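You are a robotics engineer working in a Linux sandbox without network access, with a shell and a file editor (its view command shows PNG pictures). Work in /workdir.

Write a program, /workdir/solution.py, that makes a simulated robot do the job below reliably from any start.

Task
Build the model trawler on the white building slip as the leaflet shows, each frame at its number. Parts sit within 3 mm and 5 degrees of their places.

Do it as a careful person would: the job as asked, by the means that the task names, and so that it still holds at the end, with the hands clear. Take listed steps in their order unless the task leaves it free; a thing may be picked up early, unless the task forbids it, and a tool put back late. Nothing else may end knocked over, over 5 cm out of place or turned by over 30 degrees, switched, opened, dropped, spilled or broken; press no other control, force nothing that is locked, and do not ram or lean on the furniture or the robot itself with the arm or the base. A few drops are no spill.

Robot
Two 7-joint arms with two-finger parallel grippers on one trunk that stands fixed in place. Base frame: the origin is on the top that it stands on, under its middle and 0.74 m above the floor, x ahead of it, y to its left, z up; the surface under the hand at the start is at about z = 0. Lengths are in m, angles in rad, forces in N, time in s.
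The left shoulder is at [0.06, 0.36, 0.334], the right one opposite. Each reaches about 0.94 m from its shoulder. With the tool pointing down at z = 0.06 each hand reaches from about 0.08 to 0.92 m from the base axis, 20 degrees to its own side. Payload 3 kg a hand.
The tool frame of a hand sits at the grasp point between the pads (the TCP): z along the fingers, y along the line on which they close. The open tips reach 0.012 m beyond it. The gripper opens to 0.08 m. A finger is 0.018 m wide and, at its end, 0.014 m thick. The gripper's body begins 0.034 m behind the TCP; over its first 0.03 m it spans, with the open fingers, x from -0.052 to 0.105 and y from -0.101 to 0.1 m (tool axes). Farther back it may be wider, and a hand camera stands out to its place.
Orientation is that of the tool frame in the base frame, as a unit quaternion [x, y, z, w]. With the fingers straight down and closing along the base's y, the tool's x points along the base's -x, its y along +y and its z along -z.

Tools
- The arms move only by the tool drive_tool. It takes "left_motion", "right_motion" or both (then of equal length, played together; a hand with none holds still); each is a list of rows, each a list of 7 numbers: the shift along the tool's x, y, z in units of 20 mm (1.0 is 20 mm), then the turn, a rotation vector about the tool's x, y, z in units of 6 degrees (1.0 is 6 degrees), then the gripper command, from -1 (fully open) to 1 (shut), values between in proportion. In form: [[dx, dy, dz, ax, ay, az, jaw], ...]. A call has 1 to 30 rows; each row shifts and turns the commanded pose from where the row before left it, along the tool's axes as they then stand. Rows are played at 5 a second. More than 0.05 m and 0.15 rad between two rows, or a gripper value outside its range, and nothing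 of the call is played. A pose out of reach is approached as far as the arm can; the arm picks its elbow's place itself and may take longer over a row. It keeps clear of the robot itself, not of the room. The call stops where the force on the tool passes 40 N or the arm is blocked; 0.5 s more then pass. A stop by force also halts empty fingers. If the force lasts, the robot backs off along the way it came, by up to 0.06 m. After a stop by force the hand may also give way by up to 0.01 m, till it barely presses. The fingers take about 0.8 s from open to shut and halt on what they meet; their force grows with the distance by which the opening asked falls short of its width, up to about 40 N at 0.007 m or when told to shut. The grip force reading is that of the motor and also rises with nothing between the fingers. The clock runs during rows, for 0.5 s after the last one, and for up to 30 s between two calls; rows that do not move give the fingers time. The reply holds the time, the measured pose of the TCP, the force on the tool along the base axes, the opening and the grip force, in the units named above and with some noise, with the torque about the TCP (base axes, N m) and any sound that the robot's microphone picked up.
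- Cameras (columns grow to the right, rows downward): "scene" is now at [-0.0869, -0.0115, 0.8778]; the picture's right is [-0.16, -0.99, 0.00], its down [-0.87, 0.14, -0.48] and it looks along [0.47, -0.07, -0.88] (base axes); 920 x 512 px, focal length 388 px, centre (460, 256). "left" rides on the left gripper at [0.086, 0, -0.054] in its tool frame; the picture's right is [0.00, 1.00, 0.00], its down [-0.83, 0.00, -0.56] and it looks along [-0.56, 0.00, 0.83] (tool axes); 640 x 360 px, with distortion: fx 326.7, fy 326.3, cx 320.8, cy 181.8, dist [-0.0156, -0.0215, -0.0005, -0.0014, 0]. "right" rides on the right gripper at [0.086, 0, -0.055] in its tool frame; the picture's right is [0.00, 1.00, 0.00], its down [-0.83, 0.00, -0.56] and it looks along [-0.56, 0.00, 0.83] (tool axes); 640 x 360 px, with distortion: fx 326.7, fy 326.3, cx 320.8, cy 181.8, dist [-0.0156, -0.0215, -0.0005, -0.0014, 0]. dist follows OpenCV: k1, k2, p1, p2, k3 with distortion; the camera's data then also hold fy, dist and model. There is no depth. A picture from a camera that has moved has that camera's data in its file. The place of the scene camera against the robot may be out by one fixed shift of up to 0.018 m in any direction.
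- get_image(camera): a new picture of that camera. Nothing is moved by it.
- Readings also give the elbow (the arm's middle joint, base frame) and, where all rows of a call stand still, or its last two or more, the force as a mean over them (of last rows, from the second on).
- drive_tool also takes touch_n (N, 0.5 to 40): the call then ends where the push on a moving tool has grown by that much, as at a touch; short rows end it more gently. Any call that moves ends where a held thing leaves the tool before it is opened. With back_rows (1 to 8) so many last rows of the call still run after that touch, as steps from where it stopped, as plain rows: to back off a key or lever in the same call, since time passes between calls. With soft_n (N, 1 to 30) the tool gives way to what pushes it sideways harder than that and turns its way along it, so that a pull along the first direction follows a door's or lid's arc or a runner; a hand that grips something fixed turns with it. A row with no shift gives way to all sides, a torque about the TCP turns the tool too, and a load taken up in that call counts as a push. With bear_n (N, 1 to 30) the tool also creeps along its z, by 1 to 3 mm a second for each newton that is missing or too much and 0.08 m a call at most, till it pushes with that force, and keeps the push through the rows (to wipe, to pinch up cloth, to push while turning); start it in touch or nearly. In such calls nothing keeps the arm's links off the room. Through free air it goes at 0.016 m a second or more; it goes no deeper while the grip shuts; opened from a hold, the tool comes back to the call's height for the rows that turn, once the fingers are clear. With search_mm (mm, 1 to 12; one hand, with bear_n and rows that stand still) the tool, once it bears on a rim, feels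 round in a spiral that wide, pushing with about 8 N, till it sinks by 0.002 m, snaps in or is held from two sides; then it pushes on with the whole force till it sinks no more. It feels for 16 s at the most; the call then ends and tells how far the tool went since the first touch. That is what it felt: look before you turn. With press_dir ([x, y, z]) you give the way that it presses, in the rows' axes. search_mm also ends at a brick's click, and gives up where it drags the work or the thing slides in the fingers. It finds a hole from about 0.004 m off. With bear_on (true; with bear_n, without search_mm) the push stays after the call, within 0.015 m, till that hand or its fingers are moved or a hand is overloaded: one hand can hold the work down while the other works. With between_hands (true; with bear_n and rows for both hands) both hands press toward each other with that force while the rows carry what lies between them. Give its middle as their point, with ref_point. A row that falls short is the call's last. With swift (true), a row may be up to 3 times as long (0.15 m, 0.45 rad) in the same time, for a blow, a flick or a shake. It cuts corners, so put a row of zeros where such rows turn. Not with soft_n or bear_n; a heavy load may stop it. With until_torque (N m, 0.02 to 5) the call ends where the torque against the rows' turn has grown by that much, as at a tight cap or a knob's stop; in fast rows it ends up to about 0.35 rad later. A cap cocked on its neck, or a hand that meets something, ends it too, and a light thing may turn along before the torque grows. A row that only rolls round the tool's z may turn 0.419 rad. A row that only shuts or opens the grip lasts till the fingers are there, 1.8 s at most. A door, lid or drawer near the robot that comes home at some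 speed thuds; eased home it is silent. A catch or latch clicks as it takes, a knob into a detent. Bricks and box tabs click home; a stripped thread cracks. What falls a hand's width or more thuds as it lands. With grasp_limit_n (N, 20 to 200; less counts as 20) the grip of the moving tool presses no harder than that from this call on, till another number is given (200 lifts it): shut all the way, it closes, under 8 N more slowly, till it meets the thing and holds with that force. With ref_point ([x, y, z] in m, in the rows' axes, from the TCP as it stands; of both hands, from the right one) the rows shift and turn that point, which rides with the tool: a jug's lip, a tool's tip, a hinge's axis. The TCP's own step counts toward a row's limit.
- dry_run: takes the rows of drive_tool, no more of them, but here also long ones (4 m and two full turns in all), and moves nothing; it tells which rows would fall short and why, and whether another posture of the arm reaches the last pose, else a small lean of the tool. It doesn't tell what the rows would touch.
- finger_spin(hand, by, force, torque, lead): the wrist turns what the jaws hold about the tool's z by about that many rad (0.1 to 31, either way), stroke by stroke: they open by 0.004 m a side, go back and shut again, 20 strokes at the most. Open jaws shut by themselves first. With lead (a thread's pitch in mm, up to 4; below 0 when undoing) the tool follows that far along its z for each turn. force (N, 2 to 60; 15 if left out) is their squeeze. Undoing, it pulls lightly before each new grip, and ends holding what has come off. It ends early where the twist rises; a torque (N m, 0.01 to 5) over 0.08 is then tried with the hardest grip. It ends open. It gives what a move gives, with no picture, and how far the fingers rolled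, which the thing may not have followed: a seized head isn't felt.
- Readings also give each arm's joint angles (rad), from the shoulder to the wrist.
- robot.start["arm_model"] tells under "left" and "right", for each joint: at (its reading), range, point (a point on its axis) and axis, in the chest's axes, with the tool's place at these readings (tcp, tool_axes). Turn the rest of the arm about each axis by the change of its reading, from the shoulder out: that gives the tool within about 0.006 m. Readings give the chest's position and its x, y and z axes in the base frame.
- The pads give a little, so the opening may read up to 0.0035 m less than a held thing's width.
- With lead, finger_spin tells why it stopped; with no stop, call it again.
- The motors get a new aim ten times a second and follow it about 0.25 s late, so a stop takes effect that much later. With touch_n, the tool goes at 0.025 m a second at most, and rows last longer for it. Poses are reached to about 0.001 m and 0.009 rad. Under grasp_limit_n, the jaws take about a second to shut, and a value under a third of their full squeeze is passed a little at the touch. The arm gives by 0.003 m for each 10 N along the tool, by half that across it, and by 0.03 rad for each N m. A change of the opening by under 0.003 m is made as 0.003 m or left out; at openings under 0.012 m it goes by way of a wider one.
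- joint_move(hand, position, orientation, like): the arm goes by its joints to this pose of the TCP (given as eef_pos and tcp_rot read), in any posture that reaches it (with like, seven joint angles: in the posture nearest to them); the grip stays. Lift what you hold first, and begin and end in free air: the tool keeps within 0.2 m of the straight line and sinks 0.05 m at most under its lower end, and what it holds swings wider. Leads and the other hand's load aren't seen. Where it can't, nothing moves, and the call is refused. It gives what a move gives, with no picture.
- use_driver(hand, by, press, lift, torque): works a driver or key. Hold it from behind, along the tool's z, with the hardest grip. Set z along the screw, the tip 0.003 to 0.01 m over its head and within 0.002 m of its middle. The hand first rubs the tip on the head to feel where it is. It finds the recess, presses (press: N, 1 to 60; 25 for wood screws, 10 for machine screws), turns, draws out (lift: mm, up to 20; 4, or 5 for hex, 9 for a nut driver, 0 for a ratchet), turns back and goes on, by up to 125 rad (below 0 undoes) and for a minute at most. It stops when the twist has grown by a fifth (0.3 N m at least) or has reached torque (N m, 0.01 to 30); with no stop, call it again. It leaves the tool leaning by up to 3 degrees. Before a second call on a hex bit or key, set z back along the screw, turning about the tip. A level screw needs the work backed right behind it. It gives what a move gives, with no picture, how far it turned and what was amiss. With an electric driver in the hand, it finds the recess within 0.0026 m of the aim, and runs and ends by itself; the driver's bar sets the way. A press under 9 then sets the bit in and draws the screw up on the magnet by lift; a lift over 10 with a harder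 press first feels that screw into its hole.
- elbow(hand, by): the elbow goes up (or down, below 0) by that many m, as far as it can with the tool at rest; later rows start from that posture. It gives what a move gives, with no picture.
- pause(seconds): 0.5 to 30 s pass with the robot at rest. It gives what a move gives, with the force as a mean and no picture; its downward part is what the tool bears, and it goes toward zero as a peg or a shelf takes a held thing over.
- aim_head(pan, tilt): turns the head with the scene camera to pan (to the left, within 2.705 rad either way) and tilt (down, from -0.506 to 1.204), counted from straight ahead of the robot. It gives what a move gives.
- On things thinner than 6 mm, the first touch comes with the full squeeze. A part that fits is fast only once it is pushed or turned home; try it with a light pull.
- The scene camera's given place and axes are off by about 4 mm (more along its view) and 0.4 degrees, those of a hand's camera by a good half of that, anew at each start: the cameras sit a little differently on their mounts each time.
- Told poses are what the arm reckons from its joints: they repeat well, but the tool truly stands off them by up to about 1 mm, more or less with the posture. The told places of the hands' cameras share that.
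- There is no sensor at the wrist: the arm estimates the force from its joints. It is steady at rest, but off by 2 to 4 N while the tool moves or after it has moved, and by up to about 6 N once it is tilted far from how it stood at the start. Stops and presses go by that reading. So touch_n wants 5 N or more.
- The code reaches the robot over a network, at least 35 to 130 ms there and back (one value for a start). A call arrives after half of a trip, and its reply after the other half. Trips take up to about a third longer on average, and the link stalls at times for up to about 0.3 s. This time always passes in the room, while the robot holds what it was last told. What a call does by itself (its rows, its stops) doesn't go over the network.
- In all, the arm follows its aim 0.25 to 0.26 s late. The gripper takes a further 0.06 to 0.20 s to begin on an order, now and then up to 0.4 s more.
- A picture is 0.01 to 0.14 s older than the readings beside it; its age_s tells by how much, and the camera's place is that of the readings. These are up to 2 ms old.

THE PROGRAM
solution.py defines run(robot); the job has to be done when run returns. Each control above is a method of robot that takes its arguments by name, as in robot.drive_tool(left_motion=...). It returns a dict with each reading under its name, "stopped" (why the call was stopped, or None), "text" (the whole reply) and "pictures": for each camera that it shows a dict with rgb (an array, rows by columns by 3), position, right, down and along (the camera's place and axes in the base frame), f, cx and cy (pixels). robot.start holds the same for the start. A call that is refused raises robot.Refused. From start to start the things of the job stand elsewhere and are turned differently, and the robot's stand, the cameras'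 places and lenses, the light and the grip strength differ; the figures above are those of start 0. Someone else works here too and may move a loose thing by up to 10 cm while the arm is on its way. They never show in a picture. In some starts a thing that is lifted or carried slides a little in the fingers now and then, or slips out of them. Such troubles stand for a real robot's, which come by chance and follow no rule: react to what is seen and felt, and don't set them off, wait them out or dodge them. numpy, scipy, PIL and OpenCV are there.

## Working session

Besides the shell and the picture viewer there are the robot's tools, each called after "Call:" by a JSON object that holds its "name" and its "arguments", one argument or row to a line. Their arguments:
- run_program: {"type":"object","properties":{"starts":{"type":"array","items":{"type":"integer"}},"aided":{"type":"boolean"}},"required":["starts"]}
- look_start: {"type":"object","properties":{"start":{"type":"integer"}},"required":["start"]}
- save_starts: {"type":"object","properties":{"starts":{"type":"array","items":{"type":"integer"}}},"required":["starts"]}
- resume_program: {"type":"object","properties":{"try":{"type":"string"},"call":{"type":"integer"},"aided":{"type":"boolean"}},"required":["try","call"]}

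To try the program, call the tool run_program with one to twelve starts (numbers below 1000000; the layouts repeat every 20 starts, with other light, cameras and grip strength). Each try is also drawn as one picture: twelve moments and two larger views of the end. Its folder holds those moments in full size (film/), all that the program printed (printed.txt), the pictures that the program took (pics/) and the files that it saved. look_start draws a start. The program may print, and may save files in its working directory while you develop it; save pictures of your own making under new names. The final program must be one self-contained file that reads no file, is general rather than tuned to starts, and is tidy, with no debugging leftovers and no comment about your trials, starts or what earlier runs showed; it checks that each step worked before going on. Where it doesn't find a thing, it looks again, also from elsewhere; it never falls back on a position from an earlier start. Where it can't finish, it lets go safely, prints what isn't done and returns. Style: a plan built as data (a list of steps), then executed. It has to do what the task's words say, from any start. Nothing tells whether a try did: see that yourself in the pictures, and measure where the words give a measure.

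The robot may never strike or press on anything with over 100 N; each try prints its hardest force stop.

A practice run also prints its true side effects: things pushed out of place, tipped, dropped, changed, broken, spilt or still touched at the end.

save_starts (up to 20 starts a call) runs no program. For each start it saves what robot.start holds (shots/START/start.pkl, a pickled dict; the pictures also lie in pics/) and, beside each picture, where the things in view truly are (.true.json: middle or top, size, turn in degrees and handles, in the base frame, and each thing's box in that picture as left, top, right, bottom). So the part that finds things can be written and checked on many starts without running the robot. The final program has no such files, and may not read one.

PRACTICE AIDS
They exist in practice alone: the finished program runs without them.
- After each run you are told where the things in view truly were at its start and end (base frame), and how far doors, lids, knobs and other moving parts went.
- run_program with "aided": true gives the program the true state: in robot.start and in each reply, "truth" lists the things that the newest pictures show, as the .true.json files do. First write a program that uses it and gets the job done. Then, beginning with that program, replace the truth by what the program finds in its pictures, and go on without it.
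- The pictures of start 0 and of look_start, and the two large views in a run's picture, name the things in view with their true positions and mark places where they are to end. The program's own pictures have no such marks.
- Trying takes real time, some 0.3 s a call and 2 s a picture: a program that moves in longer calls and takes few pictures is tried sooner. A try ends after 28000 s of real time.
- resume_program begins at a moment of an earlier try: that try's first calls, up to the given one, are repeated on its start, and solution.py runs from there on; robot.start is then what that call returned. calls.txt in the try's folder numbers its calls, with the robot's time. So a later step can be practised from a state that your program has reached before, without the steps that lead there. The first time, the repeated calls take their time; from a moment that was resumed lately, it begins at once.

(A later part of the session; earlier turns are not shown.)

```bash
cd /workdir/dev; cat src/40_arm.py src/50_hand.py src/60_parts.py
```

```text
# -------------------------------------------------------------- kinematics

def turns(axes, angles):
    return Rotation.from_rotvec(axes * angles[:, None]).as_matrix()


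class Arm:
    """The joint model of one arm. Joint angles are in rad; its methods work on many postures at once."""

    EASY = np.array([0, 0.3, 0, 2.1, 0, 0.75, 0])

    def __init__(self, model, chest):
        self.zero = np.array(model["at"])
        self.low, self.high = np.array(model["range"]).T + [[0.05], [-0.05]]
        self.low[3] = 0.75  # keeps the elbow from stretching out
        self.axes = unit(np.array(model["axis"]) @ chest[:3, :3].T)
        self.points = apply(chest, np.array(model["point"]) * 1000)
        tool_axes = Rotation.from_matrix(np.array(model["tool_axes"]).T).as_matrix()
        self.tool = chest @ pose(np.array(model["tcp"]) * 1000, tool_axes)
        self.shoulder = self.points[1]

    def forward(self, q):
        """Tool poses, joint axes and joint places."""
        R, t = np.tile(np.eye(3), (len(q), 1, 1)), np.zeros((len(q), 3))
        axes, points = [], []
        for i in range(7):
            axes.append(R @ self.axes[i])
            points.append(R @ self.points[i] + t)
            turn = turns(axes[i], q[:, i] - self.zero[i])
            R, t = turn @ R, np.einsum("nij,nj->ni", turn, t - points[i]) + points[i]
        return poses(t, R) @ self.tool, np.stack(axes, 1), np.stack(points, 1)

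    def _seed(self, goals):
        q = np.tile(self.EASY, (len(goals), 1))
        wrist = goals[:, :3, 3] - 210 * goals[:, :3, 2] - self.shoulder
        q[:, 0] = np.arctan2(wrist[:, 1], wrist[:, 0]) * self.axes[0, 2]
        tool, axes, _ = self.forward(q)
        turn = Rotation.from_matrix(goals[:, :3, :3] @ tool[:, :3, :3].transpose(0, 2, 1)).as_quat()
        twist = 2 * np.arctan2((turn[:, :3] * axes[:, 6]).sum(1), turn[:, 3])
        middle = (self.low[6] + self.high[6]) / 2
        q[:, 6] = (twist - middle + math.pi) % (2 * math.pi) - math.pi + middle
        return q

    def solve(self, goals, seeds=None):
        """Postures for tool poses and their strain, which is infinite where a pose is not reached."""
        goals = np.reshape(goals, (-1, 4, 4))
        q = self._seed(goals) if seeds is None else np.reshape(seeds, (-1, 7)).copy()
        ease = np.array([0, 0, 20, 0, 4, 0, 0])
        for _ in range(25):
            tool, axes, points = self.forward(q)
            turn = Rotation.from_matrix(goals[:, :3, :3] @ tool[:, :3, :3].transpose(0, 2, 1)).as_rotvec()
            error = np.c_[goals[:, :3, 3] - tool[:, :3, 3], 300 * turn]
            J = np.concatenate([np.cross(axes, tool[:, None, :3, 3] - points), 300 * axes], 2)
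            excess = q - np.clip(q, self.low, self.high)
            stiffness = 30 + ease + 1e6 * (excess != 0)
            step = np.linalg.solve(J @ J.transpose(0, 2, 1) + stiffness[:, None] * np.eye(7),
                                   J @ error[..., None] - (ease * q + 1e6 * excess)[..., None])[..., 0]
            q += step / np.maximum(1, np.abs(step).max(1, keepdims=True) / 0.35)
        tight = np.maximum(0, 1 - np.minimum(q - self.low, self.high - q) / 0.2)
        strain = q[:, 2] ** 2 + 0.2 * q[:, 4] ** 2 + (tight ** 2).sum(1) + np.maximum(1.9 - q[:, 3], 0)
        reached = (np.linalg.norm(error, axis=1) < 1.5) & (np.abs(excess).max(1) < 0.01)
        return q, np.where(reached, strain, np.inf)


# ------------------------------------------------------------------ motion

def shell(xs, ys, zs, pitch):
    """Points on a box (tool axes): all over its end at zs[0], and rings at the other levels."""
    x, y = np.meshgrid(*(np.linspace(a, b, 1 + math.ceil((b - a) / pitch)) for a, b in (xs, ys)))
    rim = np.isin(x, xs) | np.isin(y, ys)
    return np.vstack([np.c_[x[m], y[m], np.full(m.sum(), z)] for z, m in zip(zs, [rim | True] + [rim] * len(zs))])


TIP = 12.5
FINGER_BOXES = [((-9, 9), (0, 14), (TIP, 6, 0, -7), 4), ((-10, 10), (1, 19), (-8, -19), 5),
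                ((-11, 11), (1, 27), (-20, -34), 5)]
BODY_BOXES = [((-22, 22), (-102, 102), (-34, -49), 11), ((-31, 31), (-102, 102), (-50, -75, -100), 13),
              ((-52, -30), (-17, 17), (-44, -83), 11), ((72, 108), (-14, 14), (-48, -82), 10),
              ((30, 72), (-14, 14), (-55, -82), 10), ((-45, 45), (-45, 45), (-110, -155, -200), 23)]
FINGER_POINTS, BODY_POINTS = (np.vstack([shell(*box) for box in boxes]) for boxes in (FINGER_BOXES, BODY_BOXES))
LENS_PLACE, LENS_AXIS = np.array([86, 0, -54]), unit(np.array([-0.56, 0, 0.83]))
WIDE_OPEN = 80.0
HEADROOM = 18.0     # kept under the hand and its load before they travel


def finger_points(opening):
    one = FINGER_POINTS + opening / 2 * EY
    return np.vstack([one, one * (1, -1, 1)])


def room_by_gripper(points, opening):
    """How far each set of points (tool axes) stays from the gripper."""
    folded = np.stack([points[..., 0], np.abs(points[..., 1]) - opening / 2, points[..., 2]], -1)
    rooms = []
    for boxes, places in ((BODY_BOXES, points), (FINGER_BOXES, folded)):
        for box in boxes:
            low, high = np.array([(min(span), max(span)) for span in box[:3]]).T
            rooms.append(np.maximum(low - places, places - high).max(-1).min(-1))
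    return np.min(rooms, axis=0)


class Relief(Lens):
    """The heights of the known things, one pixel a mm, and the bounds of the free room."""

    FAR = 1e6

    def __init__(self, things, bounds, floor=0.0):
        super().__init__(pose((400, 0, self.FAR), np.diag([1.0, -1, -1])), (self.FAR,) * 2, (500, 850), (1000, 1700))
        nearness = self.render(things)[0]
        self.grown = {0: np.maximum(self.FAR - 1 / np.maximum(nearness, 1e-9), floor)}
        self.bounds = bounds

    def heights(self, points, margin=0):
        if margin not in self.grown:
            self.grown[margin] = cv2.dilate(self.grown[0], np.ones((2 * margin + 1,) * 2, np.uint8))
        return self.grown[margin][self.index((points[..., :2] - self.told[:2, 3]) * (1, -1) + self.centre)]

    def room(self, points, margin=0):
        """How far each set of points could sink before it meets something that is within the margin sideways."""
        return (points[..., 2] - self.heights(points, margin)).min(-1)

    def room_aside(self, points):
        low, high = self.bounds
        return np.minimum(points[..., :2] - low, high - points[..., :2]).min((-1, -2))

    def room_for_arm(self, tools, joints):
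        """The least distance of gripper, wrist and elbow from the bounds, the things and the robot's own feet.

        What hangs above the work is never seen, so the arm may only rise high close to the robot.
        """
        body, elbow, wrist = apply_each(tools, BODY_POINTS[::3]), joints[:, 3:4], joints[:, 5:]
        overhead = np.maximum(665 - wrist[..., 2], 430 - wrist[..., 0]).min(1)
        feet = np.linalg.norm(np.abs(body[..., :2]) - np.abs(joints[:, :1, :2]), axis=2)
        feet = (feet - np.interp(body[..., 2], (140, 260), (66, 120))).min(1)
        return np.min([self.room_aside(body), self.room_aside(elbow) - 85, self.room_aside(wrist) - 60,
                       self.room(wrist, 50) - 70, overhead, feet], axis=0)


class Lost(Trouble):
    """The held part left the fingers."""


class Rig:
    """The robot with its latest readings."""

    def __init__(self, robot):
        self.robot, self.readings = robot, robot.start
        self.hands = [Hand(self, "left", 1), Hand(self, "right", -1)]

    def call(self, control, **arguments):
        try:
            self.readings = getattr(self.robot, control)(**arguments)
        except self.robot.Refused as refusal:
            raise Trouble(f"{control} was refused: {refusal}") from refusal
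        return self.readings["stopped"]


class Hand:
    def __init__(self, rig, name, side):
        self.rig, self.name, self.side = rig, name, side
        start = rig.readings
        chest = pose(np.array(start["chest position"]) * 1000, np.array(start["chest axes"]).T)
        self.arm, self.camera = Arm(start["arm_model"][name], chest), Camera()
        self.home = pose(self.arm.shoulder + (270, -10 * side, 305), tool_down(-90 * side))
        self.aim, self.asked = self.pose, WIDE_OPEN
        self.load = self.held = self.width = None   # the held part, its pose in tool axes, its thickness

    @property
    def other(self):
        return next(hand for hand in self.rig.hands if hand is not self)

    def reading(self, key):
        return np.array(self.rig.readings[f"{self.name}_{key}"], float)

    @property
    def pose(self):
        return pose(self.reading("eef_pos") * 1000, Rotation.from_quat(self.reading("tcp_rot")).as_matrix())

    @property
    def opening(self):
        return float(self.reading("width")) * 1000

    @property
    def at_home(self):
        return gap(self.pose, self.home)[0] < 20

    @property
    def points(self):
        """Gripper and load in tool axes."""
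        load = [apply(self.held, self.load.shape.outline)] if self.load else []
        return np.vstack([BODY_POINTS, finger_points(self.opening)[::2]] + load)

    def hold(self, part, held, width):
        self.load, self.held, self.width = part, held, width
        part.pose, part.sure = self.pose @ held, True

    def _arrived(self, goal, stopped, may_stop):
        distance, angle = gap(self.pose, goal)
        short = bool(stopped) or distance > 4 or angle > 3
        self.aim = self.pose if short else goal
        if self.load:
            self.load.pose = self.pose @ self.held
            if self.opening < 0.5 * self.width or "left the tool" in str(stopped):
                self.load.sure = False
                part, self.load = self.load, None
                raise Lost(f"the {part.name} slipped out of the fingers")
        if short and not may_stop:
            raise Trouble(f"the {self.name} hand did not arrive: {stopped or 'it fell short'}")
        return not short

    def _drive(self, rows, **feel):
        rows = [[*map(float, row), 1 - self.asked / 40] for row in rows]
        return self.rig.call("drive_tool", **{f"{self.name}_motion": rows}, **feel)

    def glide(self, *legs, touch=None):
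        """Moves in straight legs, each a goal and a pace in mm a row; tells whether it arrived."""
        rows, here = [], self.aim
        for goal, pace in legs:
            shift, turn = goal[:3, 3] - here[:3, 3], rotvec(here[:3, :3].T @ goal[:3, :3])
            count = math.ceil(max(np.linalg.norm(shift) / pace, np.linalg.norm(turn) / min(pace / 2, 6), 1))
            count = min(count, 30 // len(legs))
            rows += [np.r_[shift @ here[:3, :3] @ from_rotvec(turn * i / count) / 20, turn / 6] / count
                     for i in range(count)]
            here = goal
        return self._arrived(here, self._drive(rows, **({"touch_n": touch} if touch else {})), touch)

    def feel_around(self, width, direction):
        """Presses lightly along the direction and spirals till the load sinks; then goes on to the next touch."""
        stopped = self._drive(np.zeros((2, 6)), bear_n=6, search_mm=width,
                              press_dir=(direction @ self.aim[:3, :3]).tolist())
        self._arrived(self.pose, stopped, True)
        self.glide((shifted(self.aim, -1.5 * direction), 1.5))
        self.glide((shifted(self.aim, 30 * direction), 1.5), touch=5)

    def grip(self, *openings):
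        for self.asked in openings:
            if self._drive(np.zeros((1, 6))):
                self.aim = self.pose

    def clearance(self, postures, relief):
        tools, _, joints = self.arm.forward(postures)
        points = apply_each(tools, self.points)
        room = np.minimum(relief.room(points, 8), relief.room_for_arm(tools, joints))
        if self.load or not self.other.load:
            return room
        return np.minimum(room, KDTree(apply(self.other.pose, self.other.points)).query(points[:, ::5])[0].min(1) - 20)

    def _routes(self, start, end):
        """Lists of postures that lead from start to end, the most direct first."""
        yield [end]
        ends = self.arm.forward(np.array([start, end]))[0][:, :3, 3]
        detours = sorted(itertools.product((0, 40, 90, 150, 220), (0, -50, 50, -110, 110)), key=np.linalg.norm)
        for (rise, ahead), shares in itertools.product(detours, ([0.5], [0.25, 0.75], [0, 0.5, 1])):
            shares = np.array(shares)[:, None]
            seeds = start + shares * (end - start)
            stops = self.arm.forward(seeds)[0]
            places = ends[0] + shares * (ends[1] - ends[0]) + (ahead, 0, rise)
            outward = (places - self.arm.shoulder) * (1, 1, 0)
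            stops[:, :3, 3] = places + unit(outward) * np.maximum(315 - np.linalg.norm(outward, axis=1), 0)[:, None]
            postures, strain = self.arm.solve(stops, seeds)
            if np.isfinite(strain).all():
                yield [*postures, end]

    def rise_clear(self, relief):
        lack = HEADROOM - relief.room(apply(self.pose, self.points), 12)
        if lack > 5:
            self.glide((shifted(self.aim, lack * EZ), 10))

    def travel(self, goal, relief):
        """Goes to the goal by the joints, on a way that is clear of the relief."""
        self.rise_clear(relief)
        start, ((end,), (strain,)) = self.reading("joint angles"), self.arm.solve(goal)
        if not np.isfinite(strain):
            raise Trouble(f"the {self.name} hand cannot reach {goal[:3, 3].round()}")
        needed = min(8, self.clearance(np.array([start, end]), relief).min() - 2)
        for route in self._routes(start, end):
            legs = [np.linspace(a, b, 3 + int(np.abs(b - a).max() / 0.03)) for a, b in zip([start] + route, route)]
            if self.clearance(np.vstack(legs), relief).min() >= needed:
                break
        else:
            raise Trouble(f"the {self.name} hand has no clear way")
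        for leg, stop in zip(legs, [*self.arm.forward(np.array(route))[0][:-1], goal]):
            self._swing(leg, stop)

    def _swing(self, postures, goal):
        """Goes through the postures by the joints, or by rows where the robot refuses that."""
        try:
            stopped = self.rig.call("joint_move", hand=self.name, position=(goal[:3, 3] / 1000).tolist(),
                                    orientation=Rotation.from_matrix(goal[:3, :3]).as_quat().tolist(),
                                    like=postures[-1].tolist())
        except Trouble:
            for stop in [*self.arm.forward(postures)[0][8:-1:8], goal]:
                self.glide((stop, 20))
        else:
            self._arrived(goal, stopped, False)

    def snap(self):
        picture = self.rig.robot.get_image(camera=self.name)["pictures"][self.name]
        return View(picture, self.camera, self.pose, self.opening)


# ------------------------------------------------------------------- parts

@dataclass
class Grasp:
    tool: np.ndarray    # pose of the tool in the part's axes
    width: float
    cost: float
    grounded: bool = False  # the fingertips have to reach right down to what the part lies on


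def pinches(sites, closing, width, tilts, approach=-EZ):
    """Grasps at the sites (place, cost), both ways round and leaning about the closing axis.

    Those cost less that lean little and have the camera over the part.
    """
    grasps = []
    for (place, cost), way, tilt in itertools.product(sites, (1, -1), tilts):
        y, z = way * closing, rot(closing, tilt) @ approach
        x = np.cross(y, z)
        blind = x[:2] @ place[:2] > 9
        grasps.append(Grasp(pose(place, np.c_[x, y, z]), width, cost + abs(tilt) / 25 + 0.5 * blind))
    return grasps


def all_round(sites, width, tilts):
    """Grasps on something round that stands upright."""
    return [grasp for yaw in range(0, 180, 30) for grasp in pinches(sites, rot(EZ, yaw) @ EY, width, tilts)]


def by_the_tips(places, closing, width, depth, tilts, down=-EZ):
    """Grasps whose fingertips end `depth` beyond the places."""
    grasps = []
    for place, tilt in itertools.product(places, tilts):
        reach = TIP * math.cos(math.radians(tilt)) + 9 * abs(math.sin(math.radians(tilt)))
        grasps += pinches([(place + (depth - reach) * down, 0)], closing, width, [tilt], down)
    return grasps


def off_the_ground(places, closing, width, normal, depth, tilts):
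    """Grasps on a part that lies on either of two faces, which are `depth` from the places."""
    return [replace(grasp, grounded=True) for down in (normal, -normal)
            for grasp in by_the_tips(places, closing, width, depth - 1.5, tilts, down)]


def either_way(*angles):
    return sorted({sign * angle for angle in angles for sign in (1, -1)})


@dataclass(eq=False)
class Part(Thing):
    name: str = ""
    seat: np.ndarray = None     # its pose in the boat's axes
    entry: float = 0.0          # how far it slides down into its seat
    grasps: list = None         # those with which it can be seated
    holds: list = None          # others, for when it has fallen over
    rests: list = None          # the ways it can lie; the first is upright
    twins: tuple = (0,)         # turns about its own z that leave it the same
    mix_ups: tuple = ()         # moves that leave it nearly the same
    stand: Shape = None         # what holds it upright in the kit
    perch: float = 0.0          # how high that stand holds it over the board
    onto: Thing = None          # the deck that carries it
    fall: float = 0.0           # it is let go this far above its seat, where the fingers have room to open
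    sturdy: bool = False        # it stays put in the fingers while they feel for the seat
    sure: bool = False          # its pose is known and nothing has happened to it since
    placed: bool = False

    def off(self, T):
        """How far it lies from a pose, whichever way round."""
        return min(apart(self.shape, self.pose @ pose(R=rot(EZ, angle)), T) for angle in self.twins)


UPRIGHT = [np.eye(3)] * 2
ON_SIDE, ON_FACE = ([rot(axis, 90), rot(axis, -90)] for axis in (EX, EY))
LEANS, STEEP_LEANS = either_way(0, 8, 16, 26), either_way(0, 10, 20, 32, 45, 58)


def make_keel():
    sites = [((x, 0, -12), abs(x - 8) / 35) for x in (8, -25, 45, -55, 75)]
    return Part(keel_shape(), name="keel", seat=pose((0, 0, SHEER)), entry=10, rests=UPRIGHT + ON_SIDE,
                grasps=pinches(sites, EY, 4, either_way(0, 10, 25, 40)),
                holds=off_the_ground([(x, 0, -30) for x in (10, -50, 70)], EZ, 60, EY, 2, either_way(0, 15)),
                mix_ups=(pose((20, 0, 0), rot(EZ, 180)),), stand=KEEL_STAND, sturdy=True)


def make_frame(k):
    half, height, _ = FRAMES[k]
    sites = [((0, y, z), abs(y) / 20 + abs(z + 5) / 10)
             for y in either_way(14, 17, 20, 30) for z in (-2, -5) if abs(y) < half - 1]
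    places = [(0, y, -height / 2) for y in either_way(0, 10) if abs(y) < half / 3]
    return Part(frame_shape(k), name=f"frame {k + 1}", seat=pose((STATIONS[k], 0, SHEER)), entry=height,
                grasps=pinches(sites, EX, 4, either_way(0, 12, 24, 36, 48)),
                holds=off_the_ground(places, EZ, height, EX, 2, either_way(0, 10, 20)), rests=UPRIGHT + ON_FACE,
                twins=(0, 180), stand=FRAME_STAND, perch=50 - height, sturdy=True)


def make_stringer(side, y):
    return Part(stringer_shape(), name=f"{side} stringer", seat=pose((-10, y, SHEER - 5)), entry=10,
                grasps=by_the_tips([(x, 0, 0) for x in either_way(35, 40)], EY, 5, 0.5, either_way(0, 10, 18)),
                holds=off_the_ground([(x, 0, 0) for x in either_way(20, 45, 70)], EZ, 10, EY, 2.5, either_way(0, 15)),
                rests=UPRIGHT + ON_SIDE, twins=(0, 180), stand=STRINGER_STAND, perch=5, fall=7)


def make_aft_deck():
    funnel = all_round([((FUNNEL, 0, 39), 0.5), ((FUNNEL, 0, 45), 1.2)], 16, LEANS)
    return Part(aft_deck_shape(), name="aft deck", seat=pose((PLUG, 0, SHEER)), entry=7, rests=UPRIGHT,
                grasps=pinches([((-4, 0, 19), 0)], EY, 40, LEANS) + funnel, holds=[])


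def make_fore_deck():
    return Part(fore_deck_shape(), name="fore deck", seat=pose((HATCH, 0, SHEER)), entry=7, rests=UPRIGHT,
                grasps=pinches([((6, 0, 19), 0), ((6, 0, 22), 0.3)], EY, 36, LEANS)
                + pinches([((0, 0, 21), 0.3)], EX, 38, LEANS), holds=[])


def make_wheelhouse(deck):
    sites = [((0, 0, 14), 0), ((0, 0, 19), 0.6)] + [((x, y, 14), 0.8) for x, y in ((8, 0), (-8, 0), (0, 8), (0, -8))]
    holds = [grasp for closing, side in ((EX, EY), (EY, EX)) for down in (EZ, side, -side)
             for grasp in pinches([(-9 * down - 6 * EZ, 0)], closing, 36, either_way(0, 20, 40), down)]
    return Part(wheelhouse_shape(), name="wheelhouse", seat=pose((PLUG, 0, SHEER + 35)), entry=7,
                grasps=pinches([s for s in sites if not s[0][1]], EY, 40, STEEP_LEANS)
                + pinches([s for s in sites if not s[0][0]], EX, 42, STEEP_LEANS), holds=holds,
                rests=2 * UPRIGHT + [rot(a, t) for a in (EX, EY) for t in (86, -86)] + [rot(EY, 171)],
                mix_ups=tuple(pose(R=rot(EZ, angle)) for angle in (90, 180, 270)), onto=deck)


def make_mast(deck):
    holds = [grasp for yaw in range(0, 180, 30) for grasp in
             off_the_ground([(0, 0, z) for z in (-36, -26)], rot(EZ, yaw) @ EX, 10, rot(EZ, yaw) @ EY, 5,
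                            either_way(0, 20))]
    return Part(mast_shape(), name="mast", seat=pose((SOCKET, 0, SHEER + 66)), entry=16, rests=UPRIGHT + ON_SIDE,
                grasps=all_round([((0, 0, -1), 0), ((0, 0, 8), 1.2)], 9, STEEP_LEANS), holds=holds,
                twins=tuple(range(0, 360, 30)), stand=MAST_STAND, onto=deck)


def make_parts():
    """The parts in the order of the leaflet."""
    aft_deck, fore_deck = make_aft_deck(), make_fore_deck()
    return [make_keel(), *map(make_frame, range(len(FRAMES))), make_stringer("port", 21),
            make_stringer("starboard", -21), aft_deck, fore_deck, make_wheelhouse(aft_deck), make_mast(fore_deck)]
```

```bash
cd /workdir/dev; cat src/70_site.py src/75_choice.py
```

```text
# ---------------------------------------------------- knowing where things are

TABLE, BOARD_TOP, SLIP_TOP = 0.0, 10.0, 26.0
LOW_FLIGHT, HIGH_FLIGHT = 55.0, 105.0   # hands travel above the first, or above the second while a part is astray


class Site:
    """The hands, and all that has been seen of the work."""

    def __init__(self, robot):
        self.hands = Rig(robot).hands
        self.board, self.leaflet, self.slip = Thing(board_shape()), Thing(leaflet_shape()), Thing(slip_shape())
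        self.parts, self.stands = make_parts(), []
        self.hull = None    # the boat's axes; they lean with the keel in its slot

    def things(self, *without):
        known = [self.board, self.leaflet, self.slip] + self.stands + self.parts
        return [thing for thing in known if thing.pose is not None and thing not in without]

    @property
    def built(self):
        return [part for part in self.parts if part.placed]

    @property
    def lean(self):
        return rotvec((inv(self.slip.pose) @ self.hull)[:3, :3])[0]

    @property
    def holder(self):
        return next((hand for hand in self.hands if hand.load), None)

    def move_hull(self, hull):
        self.hull = hull
        for part in self.built:
            part.pose = hull @ part.seat

    def note(self, part, T):
        """Keeps where a part was seen, and with its first sighting the stand that it came in."""
        if part.stand and part.pose is None and T[2, 2] > 0.95:
            self.stands.append(Thing(part.stand, T))
        part.pose, part.sure = T, True

    def relief(self, *without, extra=(), floor=TABLE):
        """What the hands have to keep clear of. The free room is taken to end a hand's length beyond the board."""
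        bounds = np.array([[-400.0, -520], [720, 520]])
        if self.board.pose is not None:
            corners = apply(self.board.pose, self.board.shape.outline)
            bounds[1] = corners[:, 0].max() + 190, max(corners[:, 1].max() + 220, bounds[1, 1])
            bounds[0, 1] = min(corners[:, 1].min() - 220, bounds[0, 1])
        return Relief(self.things(*without, *(hand.load for hand in self.hands)) + list(extra), bounds, floor)

    def airspace(self, *without):
        return self.relief(*without, floor=LOW_FLIGHT if all(part.sure for part in self.parts) else HIGH_FLIGHT)

    def park(self, hand):
        if not hand.at_home:
            hand.travel(hand.home, self.airspace())

    def travel(self, hand, goal):
        """Moves one hand, with the other out of its way."""
        self.park(hand.other)
        hand.travel(goal, self.airspace())

    def look(self, target, distance, yaws=None, pitch=5, hands=None, ignoring=()):
        """A view of the target from a free place, as near to one of the yaws and to the pitch as can be."""
        relief, sight = self.airspace(), self.relief(*ignoring)
        angles = np.array(list(itertools.product(range(-180, 180, 15), {pitch, 0, 12, 24, 36}, (1, 1.25, 1.6))))
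        R = np.array([tool_down(yaw, tilt) for yaw, tilt, _ in angles])
        eyes = target - distance * angles[:, 2:] * (R @ LENS_AXIS)
        goals = poses(eyes - R @ LENS_PLACE, R)
        rays = target + np.linspace(0.12, 1, 40)[:, None] * (eyes - target)[:, None]
        wish = np.abs(angles[:, 1] - pitch) / 20 + 4 * (angles[:, 2] - 1) + 2.5 * (sight.room(rays, 8) < 0)
        if yaws is not None:
            wish += np.abs(wrap(angles[:, :1] - yaws)).min(1) / 15
        options = []
        for hand in hands or self.hands:
            postures, strain = hand.arm.solve(goals)
            cost = wish + strain + np.abs(postures - hand.reading("joint angles")).max(1) / 4 + 1.5 * hand.at_home
            cost[hand.clearance(postures, relief) < HEADROOM] = np.inf
            options.append((cost.min(), hand, goals[cost.argmin()]))
        cost, hand, goal = min(options, key=lambda option: option[0])
        if not np.isfinite(cost):
            raise Trouble(f"no camera gets a view of {np.round(target)}")
        self.travel(hand, goal)
        if not hand.load and hand.asked < WIDE_OPEN:
            hand.grip(WIDE_OPEN)
        return hand.snap()

    def look_around(self, target, distance, count=2, ignoring=()):
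        """Views of the target from several sides."""
        views, yaws = [], None
        for _ in range(count):
            views.append(self.look(target, distance, yaws, ignoring=ignoring))
            used = [math.degrees(math.atan2(-v.hand_pose[0, 1], v.hand_pose[1, 1])) for v in views]
            yaws = [yaw for yaw in range(0, 360, 15) if np.abs(wrap(yaw - np.array(used))).min() > 70] or None
        return views

    def find_slip(self):
        """Finds the slip, the board under it and the leaflet beside it; returns the views."""
        level, views = [np.eye(3)], []
        for y in (0, 200, -200, 400, -400):
            views.append(self.look(np.array([400, y, TABLE]), 380, [0], 14))
            found = identify(self.slip.shape, views, self.things(self.slip), level, [BOARD_TOP])
            if found and found[0].sound:
                self.slip.pose = found[0].pose
                return views
        raise Trouble("the building slip is nowhere to be seen")

    def find_board_and_leaflet(self, views):
        def off_board(guesses):
            return (np.abs((inv(self.board.pose) @ guesses)[:, :2, 3]) > (360, 160)).any(1)

        for thing, rest, allowed in ((self.board, np.eye(3), anywhere), (self.leaflet, rot(EY, 28), off_board)):
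            found = identify(thing.shape, views, self.things(thing), [rest], [TABLE], allowed)
            if not found:
                return
            thing.pose = found[0].pose

    def calibrate(self, hand):
        """Shows the slip to the hand's camera from four sides; returns the views and the slip's pose."""
        target = self.slip.pose[:3, 3] - 15 * EX
        views = [self.look(target, distance, [-hand.side * yaw], pitch, [hand])
                 for yaw, pitch, distance in ((0, 10, 210), (90, 34, 250), (90, 0, 215), (180, 20, 220))]
        slip, support = calibrate(hand.camera, views, self.slip, [])
        if support < 0.6:
            raise Trouble(f"the {hand.name} camera's views of the slip do not agree")
        return views, slip

    def candidates(self, part, views, near=np.zeros(3), within=np.inf):
        """Fits of the part to the views, the best first; places inside other things are left out."""
        scene, ground = self.things(part), self.relief(part, *self.stands)
        floors, hints = [TABLE, BOARD_TOP, BOARD_TOP, BOARD_TOP + part.perch], []
        if part.pose is not None:
            floors += [SLIP_TOP, SLIP_TOP + SHEER, SLIP_TOP + apply(part.seat, part.shape.outline)[:, 2].min()]
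            hints = [part.pose, self.hull @ part.seat] + [s.pose for s in self.stands if s.shape is part.stand]

        def allowed(guesses):
            points = apply_each(guesses, part.shape.dabs[0][::6])
            free = (points[..., 2] > ground.heights(points) - 4).mean(1) > 0.7
            places = guesses[:, :2, 3]
            for hand in self.hands:
                from_foot = places - hand.arm.shoulder[:2]
                free &= (from_foot[:, 0] > 20) & (np.linalg.norm(from_foot, axis=1) > 115)
            return free & (ground.room_aside(points) > 0) & (np.linalg.norm(places - near[:2], axis=1) < within)

        def worth(f):
            return gain(Thing(part.shape, f.pose), views, scene)

        found = [f for f in identify(part.shape, views, scene, part.rests, floors, allowed, hints)[:3] if worth(f) > 0.2]
        if found and part.mix_ups:
            rivals = [fit_one(part.shape, found[0].pose @ mix_up, views, scene, (2, 2, 0.3, 0.2, 0.2, 1), (6, 3))
                      for mix_up in part.mix_ups]
            found[0] = max(found[0], *rivals, key=worth)
        return found

    def survey(self):
        """Calibrates both cameras and notes where everything stands."""
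        views = self.find_slip()
        self.find_board_and_leaflet(views)
        slips = []
        for hand in sorted(self.hands, key=lambda h: h.at_home):
            close_ups, slip = self.calibrate(hand)
            slips.append(slip)
            end = max(apply(self.board.pose, [(300, 0, 10), (-300, 0, 10)]), key=lambda p: p[1] * hand.side)
            views += [close_ups[1]] + [self.look(end, 330, [-hand.side * yaw], 12, [hand]) for yaw in (100, 0)]
        self.slip.pose = shifted(turned(slips[0], from_rotvec(rotvec((slips[1] @ inv(slips[0]))[:3, :3]) / 2),
                                        slips[0][:3, 3]), (slips[1] - slips[0])[:3, 3] / 2)
        self.move_hull(self.slip.pose)
        self.find_board_and_leaflet(views)
        for part in sorted(self.parts, key=lambda p: -p.shape.radius):
            found = self.candidates(part, views)
            if found and found[0].sound and found[0].points >= 100:
                self.note(part, found[0].pose)

    def examine(self, part, place):
        """Looks for the part closely around a place; tells whether it is there."""
        distance = max(180, 1.6 * part.shape.radius)
        for _ in range(2):
            views = self.look_around(place, distance, ignoring=[part])
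            found = self.candidates(part, views, place, 130 + part.shape.radius)
            if not found or found[0].merit < 0.2:
                return False
            middle = apply(found[0].pose, part.shape.middle)
            if found[0].sound and np.linalg.norm(middle - place) < 0.35 * distance:
                self.note(part, found[0].pose)
                return True
            place = middle
        return False

    def locate(self, part):
        """Finds the part where it was last seen, or else anywhere around the board."""
        last = self.slip.pose[:3, 3] if part.pose is None else apply(part.pose, part.shape.middle)
        if part.pose is not None:
            last[2] = min(last[2], self.relief(part).heights(last, 8) + 20)
            if self.examine(part, last):
                return
        spots = apply(self.board.pose, [(x, y, 0) for x in (-340, 0, 340) for y in (60, -110)])
        for spot in sorted(spots, key=lambda p: np.linalg.norm(p - last)):
            found = self.candidates(part, self.look_around(spot, 330))
            for guess in [f for f in found[:2] if f.merit > 0.25]:
                if self.examine(part, apply(guess.pose, part.shape.middle)):
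                    return
        raise Trouble(f"the {part.name} is nowhere to be seen")

    def measure_hull(self, views, deck=None):
        """Updates where the hull stands and how it leans, as the views see it; last by one deck, if that is given."""
        slip = fit([self.slip], views, self.things(self.slip), self.slip.pose, (0.7, 0.7, 0.3, 0.05, 0.1, 0.15), (8, 3))
        self.move_hull((slip.pose if slip.sound else self.slip.pose) @ pose(R=rot(EX, self.lean)))
        for things, spread, reaches in ((self.built, (0.15, 0.6, 0.3, 3.0, 0.1, 0.15), (20, 6, 3)),
                                        ([deck] if deck else [], (0.8, 0.6, 0.2, 0.1, 0.1, 0.3), (6, 3))):
            hull = things and fit(things, views, self.things(*things), self.hull, spread, reaches)
            if hull and hull.sound:
                self.move_hull(hull.pose)

    def check_board(self):
        """Looks whether the board has shifted, and if so takes all that stands on it along."""
        views = self.look_around(self.slip.pose[:3, 3], 260, ignoring=self.built)
        things = [self.board, self.slip]
        seen = fit(things, views, self.things(*things), self.slip.pose, (6, 6, 0.1, 0.02, 0.02, 1.5), (20, 6, 3))
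        if seen.sound and apart(self.slip.shape, seen.pose, self.slip.pose) > 1.5:
            shift = seen.pose @ inv(self.slip.pose)
            for thing in self.things(self.leaflet, *(hand.load for hand in self.hands)):
                thing.pose = shift @ thing.pose
            self.move_hull(shift @ self.hull)
        self.measure_hull(views)


# --------------------------------------------------------- choosing a grasp

# How much wider than the part the fingers open, with the margin they then keep from things; the best first.
PICK_SPARES = ((26, 3), (18, 2), (12, 1), (8, 0))
PUT_SPARES = ((16, 2), (12, 1), (9, 0))


def finger_room(relief, tools, widths, spares):
    """For each tool pose the widest of the openings for which the gripper has room, and a cost for tightness."""
    body = apply_each(tools, BODY_POINTS)
    tight = np.where(relief.room(body, 6) > 3, 0.6 * (relief.room(body, 12) < 8), np.inf)
    costs, openings = np.full(len(tools), np.inf), np.zeros(len(tools))
    for i in np.flatnonzero(np.isfinite(tight) & (tools[:, 2, 2] < 0)):
        for rank, (spare, margin) in enumerate(spares):
            openings[i] = min(widths[i] + spare, WIDE_OPEN)
            if relief.room(apply(tools[i], finger_points(openings[i])), margin) > 0.5:
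                costs[i] = tight[i] + 0.3 * rank
                break
    return costs, openings


def rise_over(relief, tools, points):
    """How far the points (tool axes) have to rise from each tool pose to be free to travel."""
    return np.maximum(HEADROOM + 2 - relief.room(apply_each(tools, points), 12), 20)


def hovering(site, tool, points, least=0.0):
    """The tool pose raised till the points (tool axes) are free to travel."""
    return shifted(tool, max(rise_over(site.airspace(), tool[None], points)[0], least) * EZ)


def reach_cost(hand, relief, tools, starts, wanted):
    """The arm's strain at each wanted tool pose and at the pose from which it goes there."""
    costs = np.full(len(tools), np.inf)
    if wanted.any():
        first, strain = hand.arm.solve(starts[wanted])
        second, more = hand.arm.solve(tools[wanted], first)
        for postures in (first, second):
            reached, _, joints = hand.arm.forward(postures)
            strain[relief.room_for_arm(reached, joints) < 5] = np.inf
        costs[wanted] = strain + more
    return costs


def access(site, part, at, grasps, spares, raised=0.0):
    """The cost of each grasp for each hand with the part at that pose, and the openings that have room there."""
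    relief, air = site.relief(part, extra=[Thing(part.shape, at)]), site.airspace(part)
    tools = shifted(at @ np.reshape([grasp.tool for grasp in grasps], (-1, 4, 4)), raised * EZ)
    costs, openings = finger_room(relief, tools, [grasp.width for grasp in grasps], spares)
    rises = np.maximum(rise_over(air, tools, finger_points(30)), rise_over(air, at[None], part.shape.outline))
    starts = shifted(tools, rises[:, None] * EZ)
    return costs + [reach_cost(hand, relief, tools, starts, np.isfinite(costs)) for hand in site.hands], openings


def pick_costs(site, part, grasps):
    costs, openings = access(site, part, part.pose, grasps, PICK_SPARES)
    return costs + [grasp.cost for grasp in grasps] + [[0.4 * hand.at_home] for hand in site.hands], openings


def put_costs(site, part, grasps):
    """The cost of seating the part by hand, way round and grasp, and the openings for letting go."""
    ways = [replace(grasp, tool=pose(R=rot(EZ, angle)) @ grasp.tool) for angle in part.twins for grasp in grasps]
    costs, openings = access(site, part, site.hull @ part.seat, ways, PUT_SPARES, part.fall)
    return costs.reshape(2, len(part.twins), -1), openings.reshape(len(part.twins), -1)


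def cheapest(costs, count=1):
    """The indices of the lowest finite costs."""
    return [np.unravel_index(i, costs.shape) for i in np.argsort(costs, axis=None)[:count] if costs.flat[i] < np.inf]


def plan_pick(site, part):
    """Hand, grasp and opening for picking the part up: to seat it if that can be, else to hand it over."""
    costs, openings = pick_costs(site, part, part.grasps)
    for h, i in cheapest(costs + put_costs(site, part, part.grasps)[0].min(1)):
        return site.hands[h], part.grasps[i], openings[i]
    holds = part.holds + part.grasps
    costs, openings = pick_costs(site, part, holds)
    giver, i, _, _ = plan_handover(site, part, holds, costs)
    return giver, holds[i], openings[i]


def plan_put(site, hand):
    """Settles which way round the held part goes in; returns the opening for letting go, or None if it cannot."""
    part = hand.load
    costs, openings = put_costs(site, part, [Grasp(inv(hand.held), hand.width, 0)])
    for twin, _ in cheapest(costs[site.hands.index(hand)]):
        hand.hold(part, hand.held @ pose(R=rot(EZ, -part.twins[twin])), hand.width)
        return openings[twin, 0]
    return None


MEETING = np.array([380.0, 0, 270])
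STAND_OFF = pose((0, 0, -65))   # from where a hand reaches for a part that the other one holds
RELAY_SPARE = 20.0


def room_between(holds, grasps):
    """How far two grippers on one part stay apart, for each hold of the giver and each grasp of the taker."""
    def one_way(these, those):
        clouds = np.array([apply(g.tool, np.vstack([BODY_POINTS, finger_points(g.width + RELAY_SPARE)[::2]]))
                           for g in those], np.float32)
        return np.array([room_by_gripper(apply(inv(g.tool), clouds), g.width) for g in these])

    return np.minimum(one_way(holds, grasps), one_way(grasps, holds).T)


def plan_meeting(site, giver, hold, grasp):
    """The pose of the part at which the two hands meet most easily, and the strain there."""
    relief = site.airspace()
    mine, yours = hold.tool[:3, 2], grasp.tool[:3, 2]
    across = turn_onto(unit(yours - mine), giver.side * EY)
    R = np.array([rot(EZ, yaw) @ rot(EX, bank) @ rot(EY, roll) @ across
                  for yaw in (0, -30, 30) for bank in (0, -15, 15) for roll in range(0, 360, 20)])
    places = poses(MEETING - R @ (hold.tool + grasp.tool)[:3, 3] / 2, R)
    costs = np.where((R @ (mine + yours))[:, 2] < 0.1, 0, np.inf)
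    for hand, tools in ((giver, places @ hold.tool), (giver.other, places @ grasp.tool)):
        costs += reach_cost(hand, relief, tools, tools @ STAND_OFF, np.isfinite(costs))
    return places[costs.argmin()], costs.min()


def plan_handover(site, part, holds, hold_costs):
    """The giver, the number of its hold, the taker's grasp and the pose of the part for the cheapest handover."""
    grasp_costs = put_costs(site, part, part.grasps)[0].min(1) + [grasp.cost for grasp in part.grasps]
    rows, columns = (np.flatnonzero(np.isfinite(costs).any(0)) for costs in (hold_costs, grasp_costs))
    options = []
    if len(rows) and len(columns):
        room = room_between([holds[i] for i in rows], [part.grasps[j] for j in columns])
        crowding = np.where(room > 3, 12 / np.maximum(room, 3), np.inf)
        costs = hold_costs[:, rows, None] + grasp_costs[::-1, None, columns] + crowding
        for h, i, j in cheapest(costs, 16):
            giver, grasp = site.hands[h], part.grasps[columns[j]]
            place, strain = plan_meeting(site, giver, holds[rows[i]], grasp)
            options.append((costs[h, i, j] + strain, giver, rows[i], grasp, place))
    cost, *plan = min(options, key=lambda option: option[0], default=[np.inf])
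    if cost == np.inf:
        raise Trouble(f"there is no grasp that takes the {part.name} to its seat")
    return plan
```

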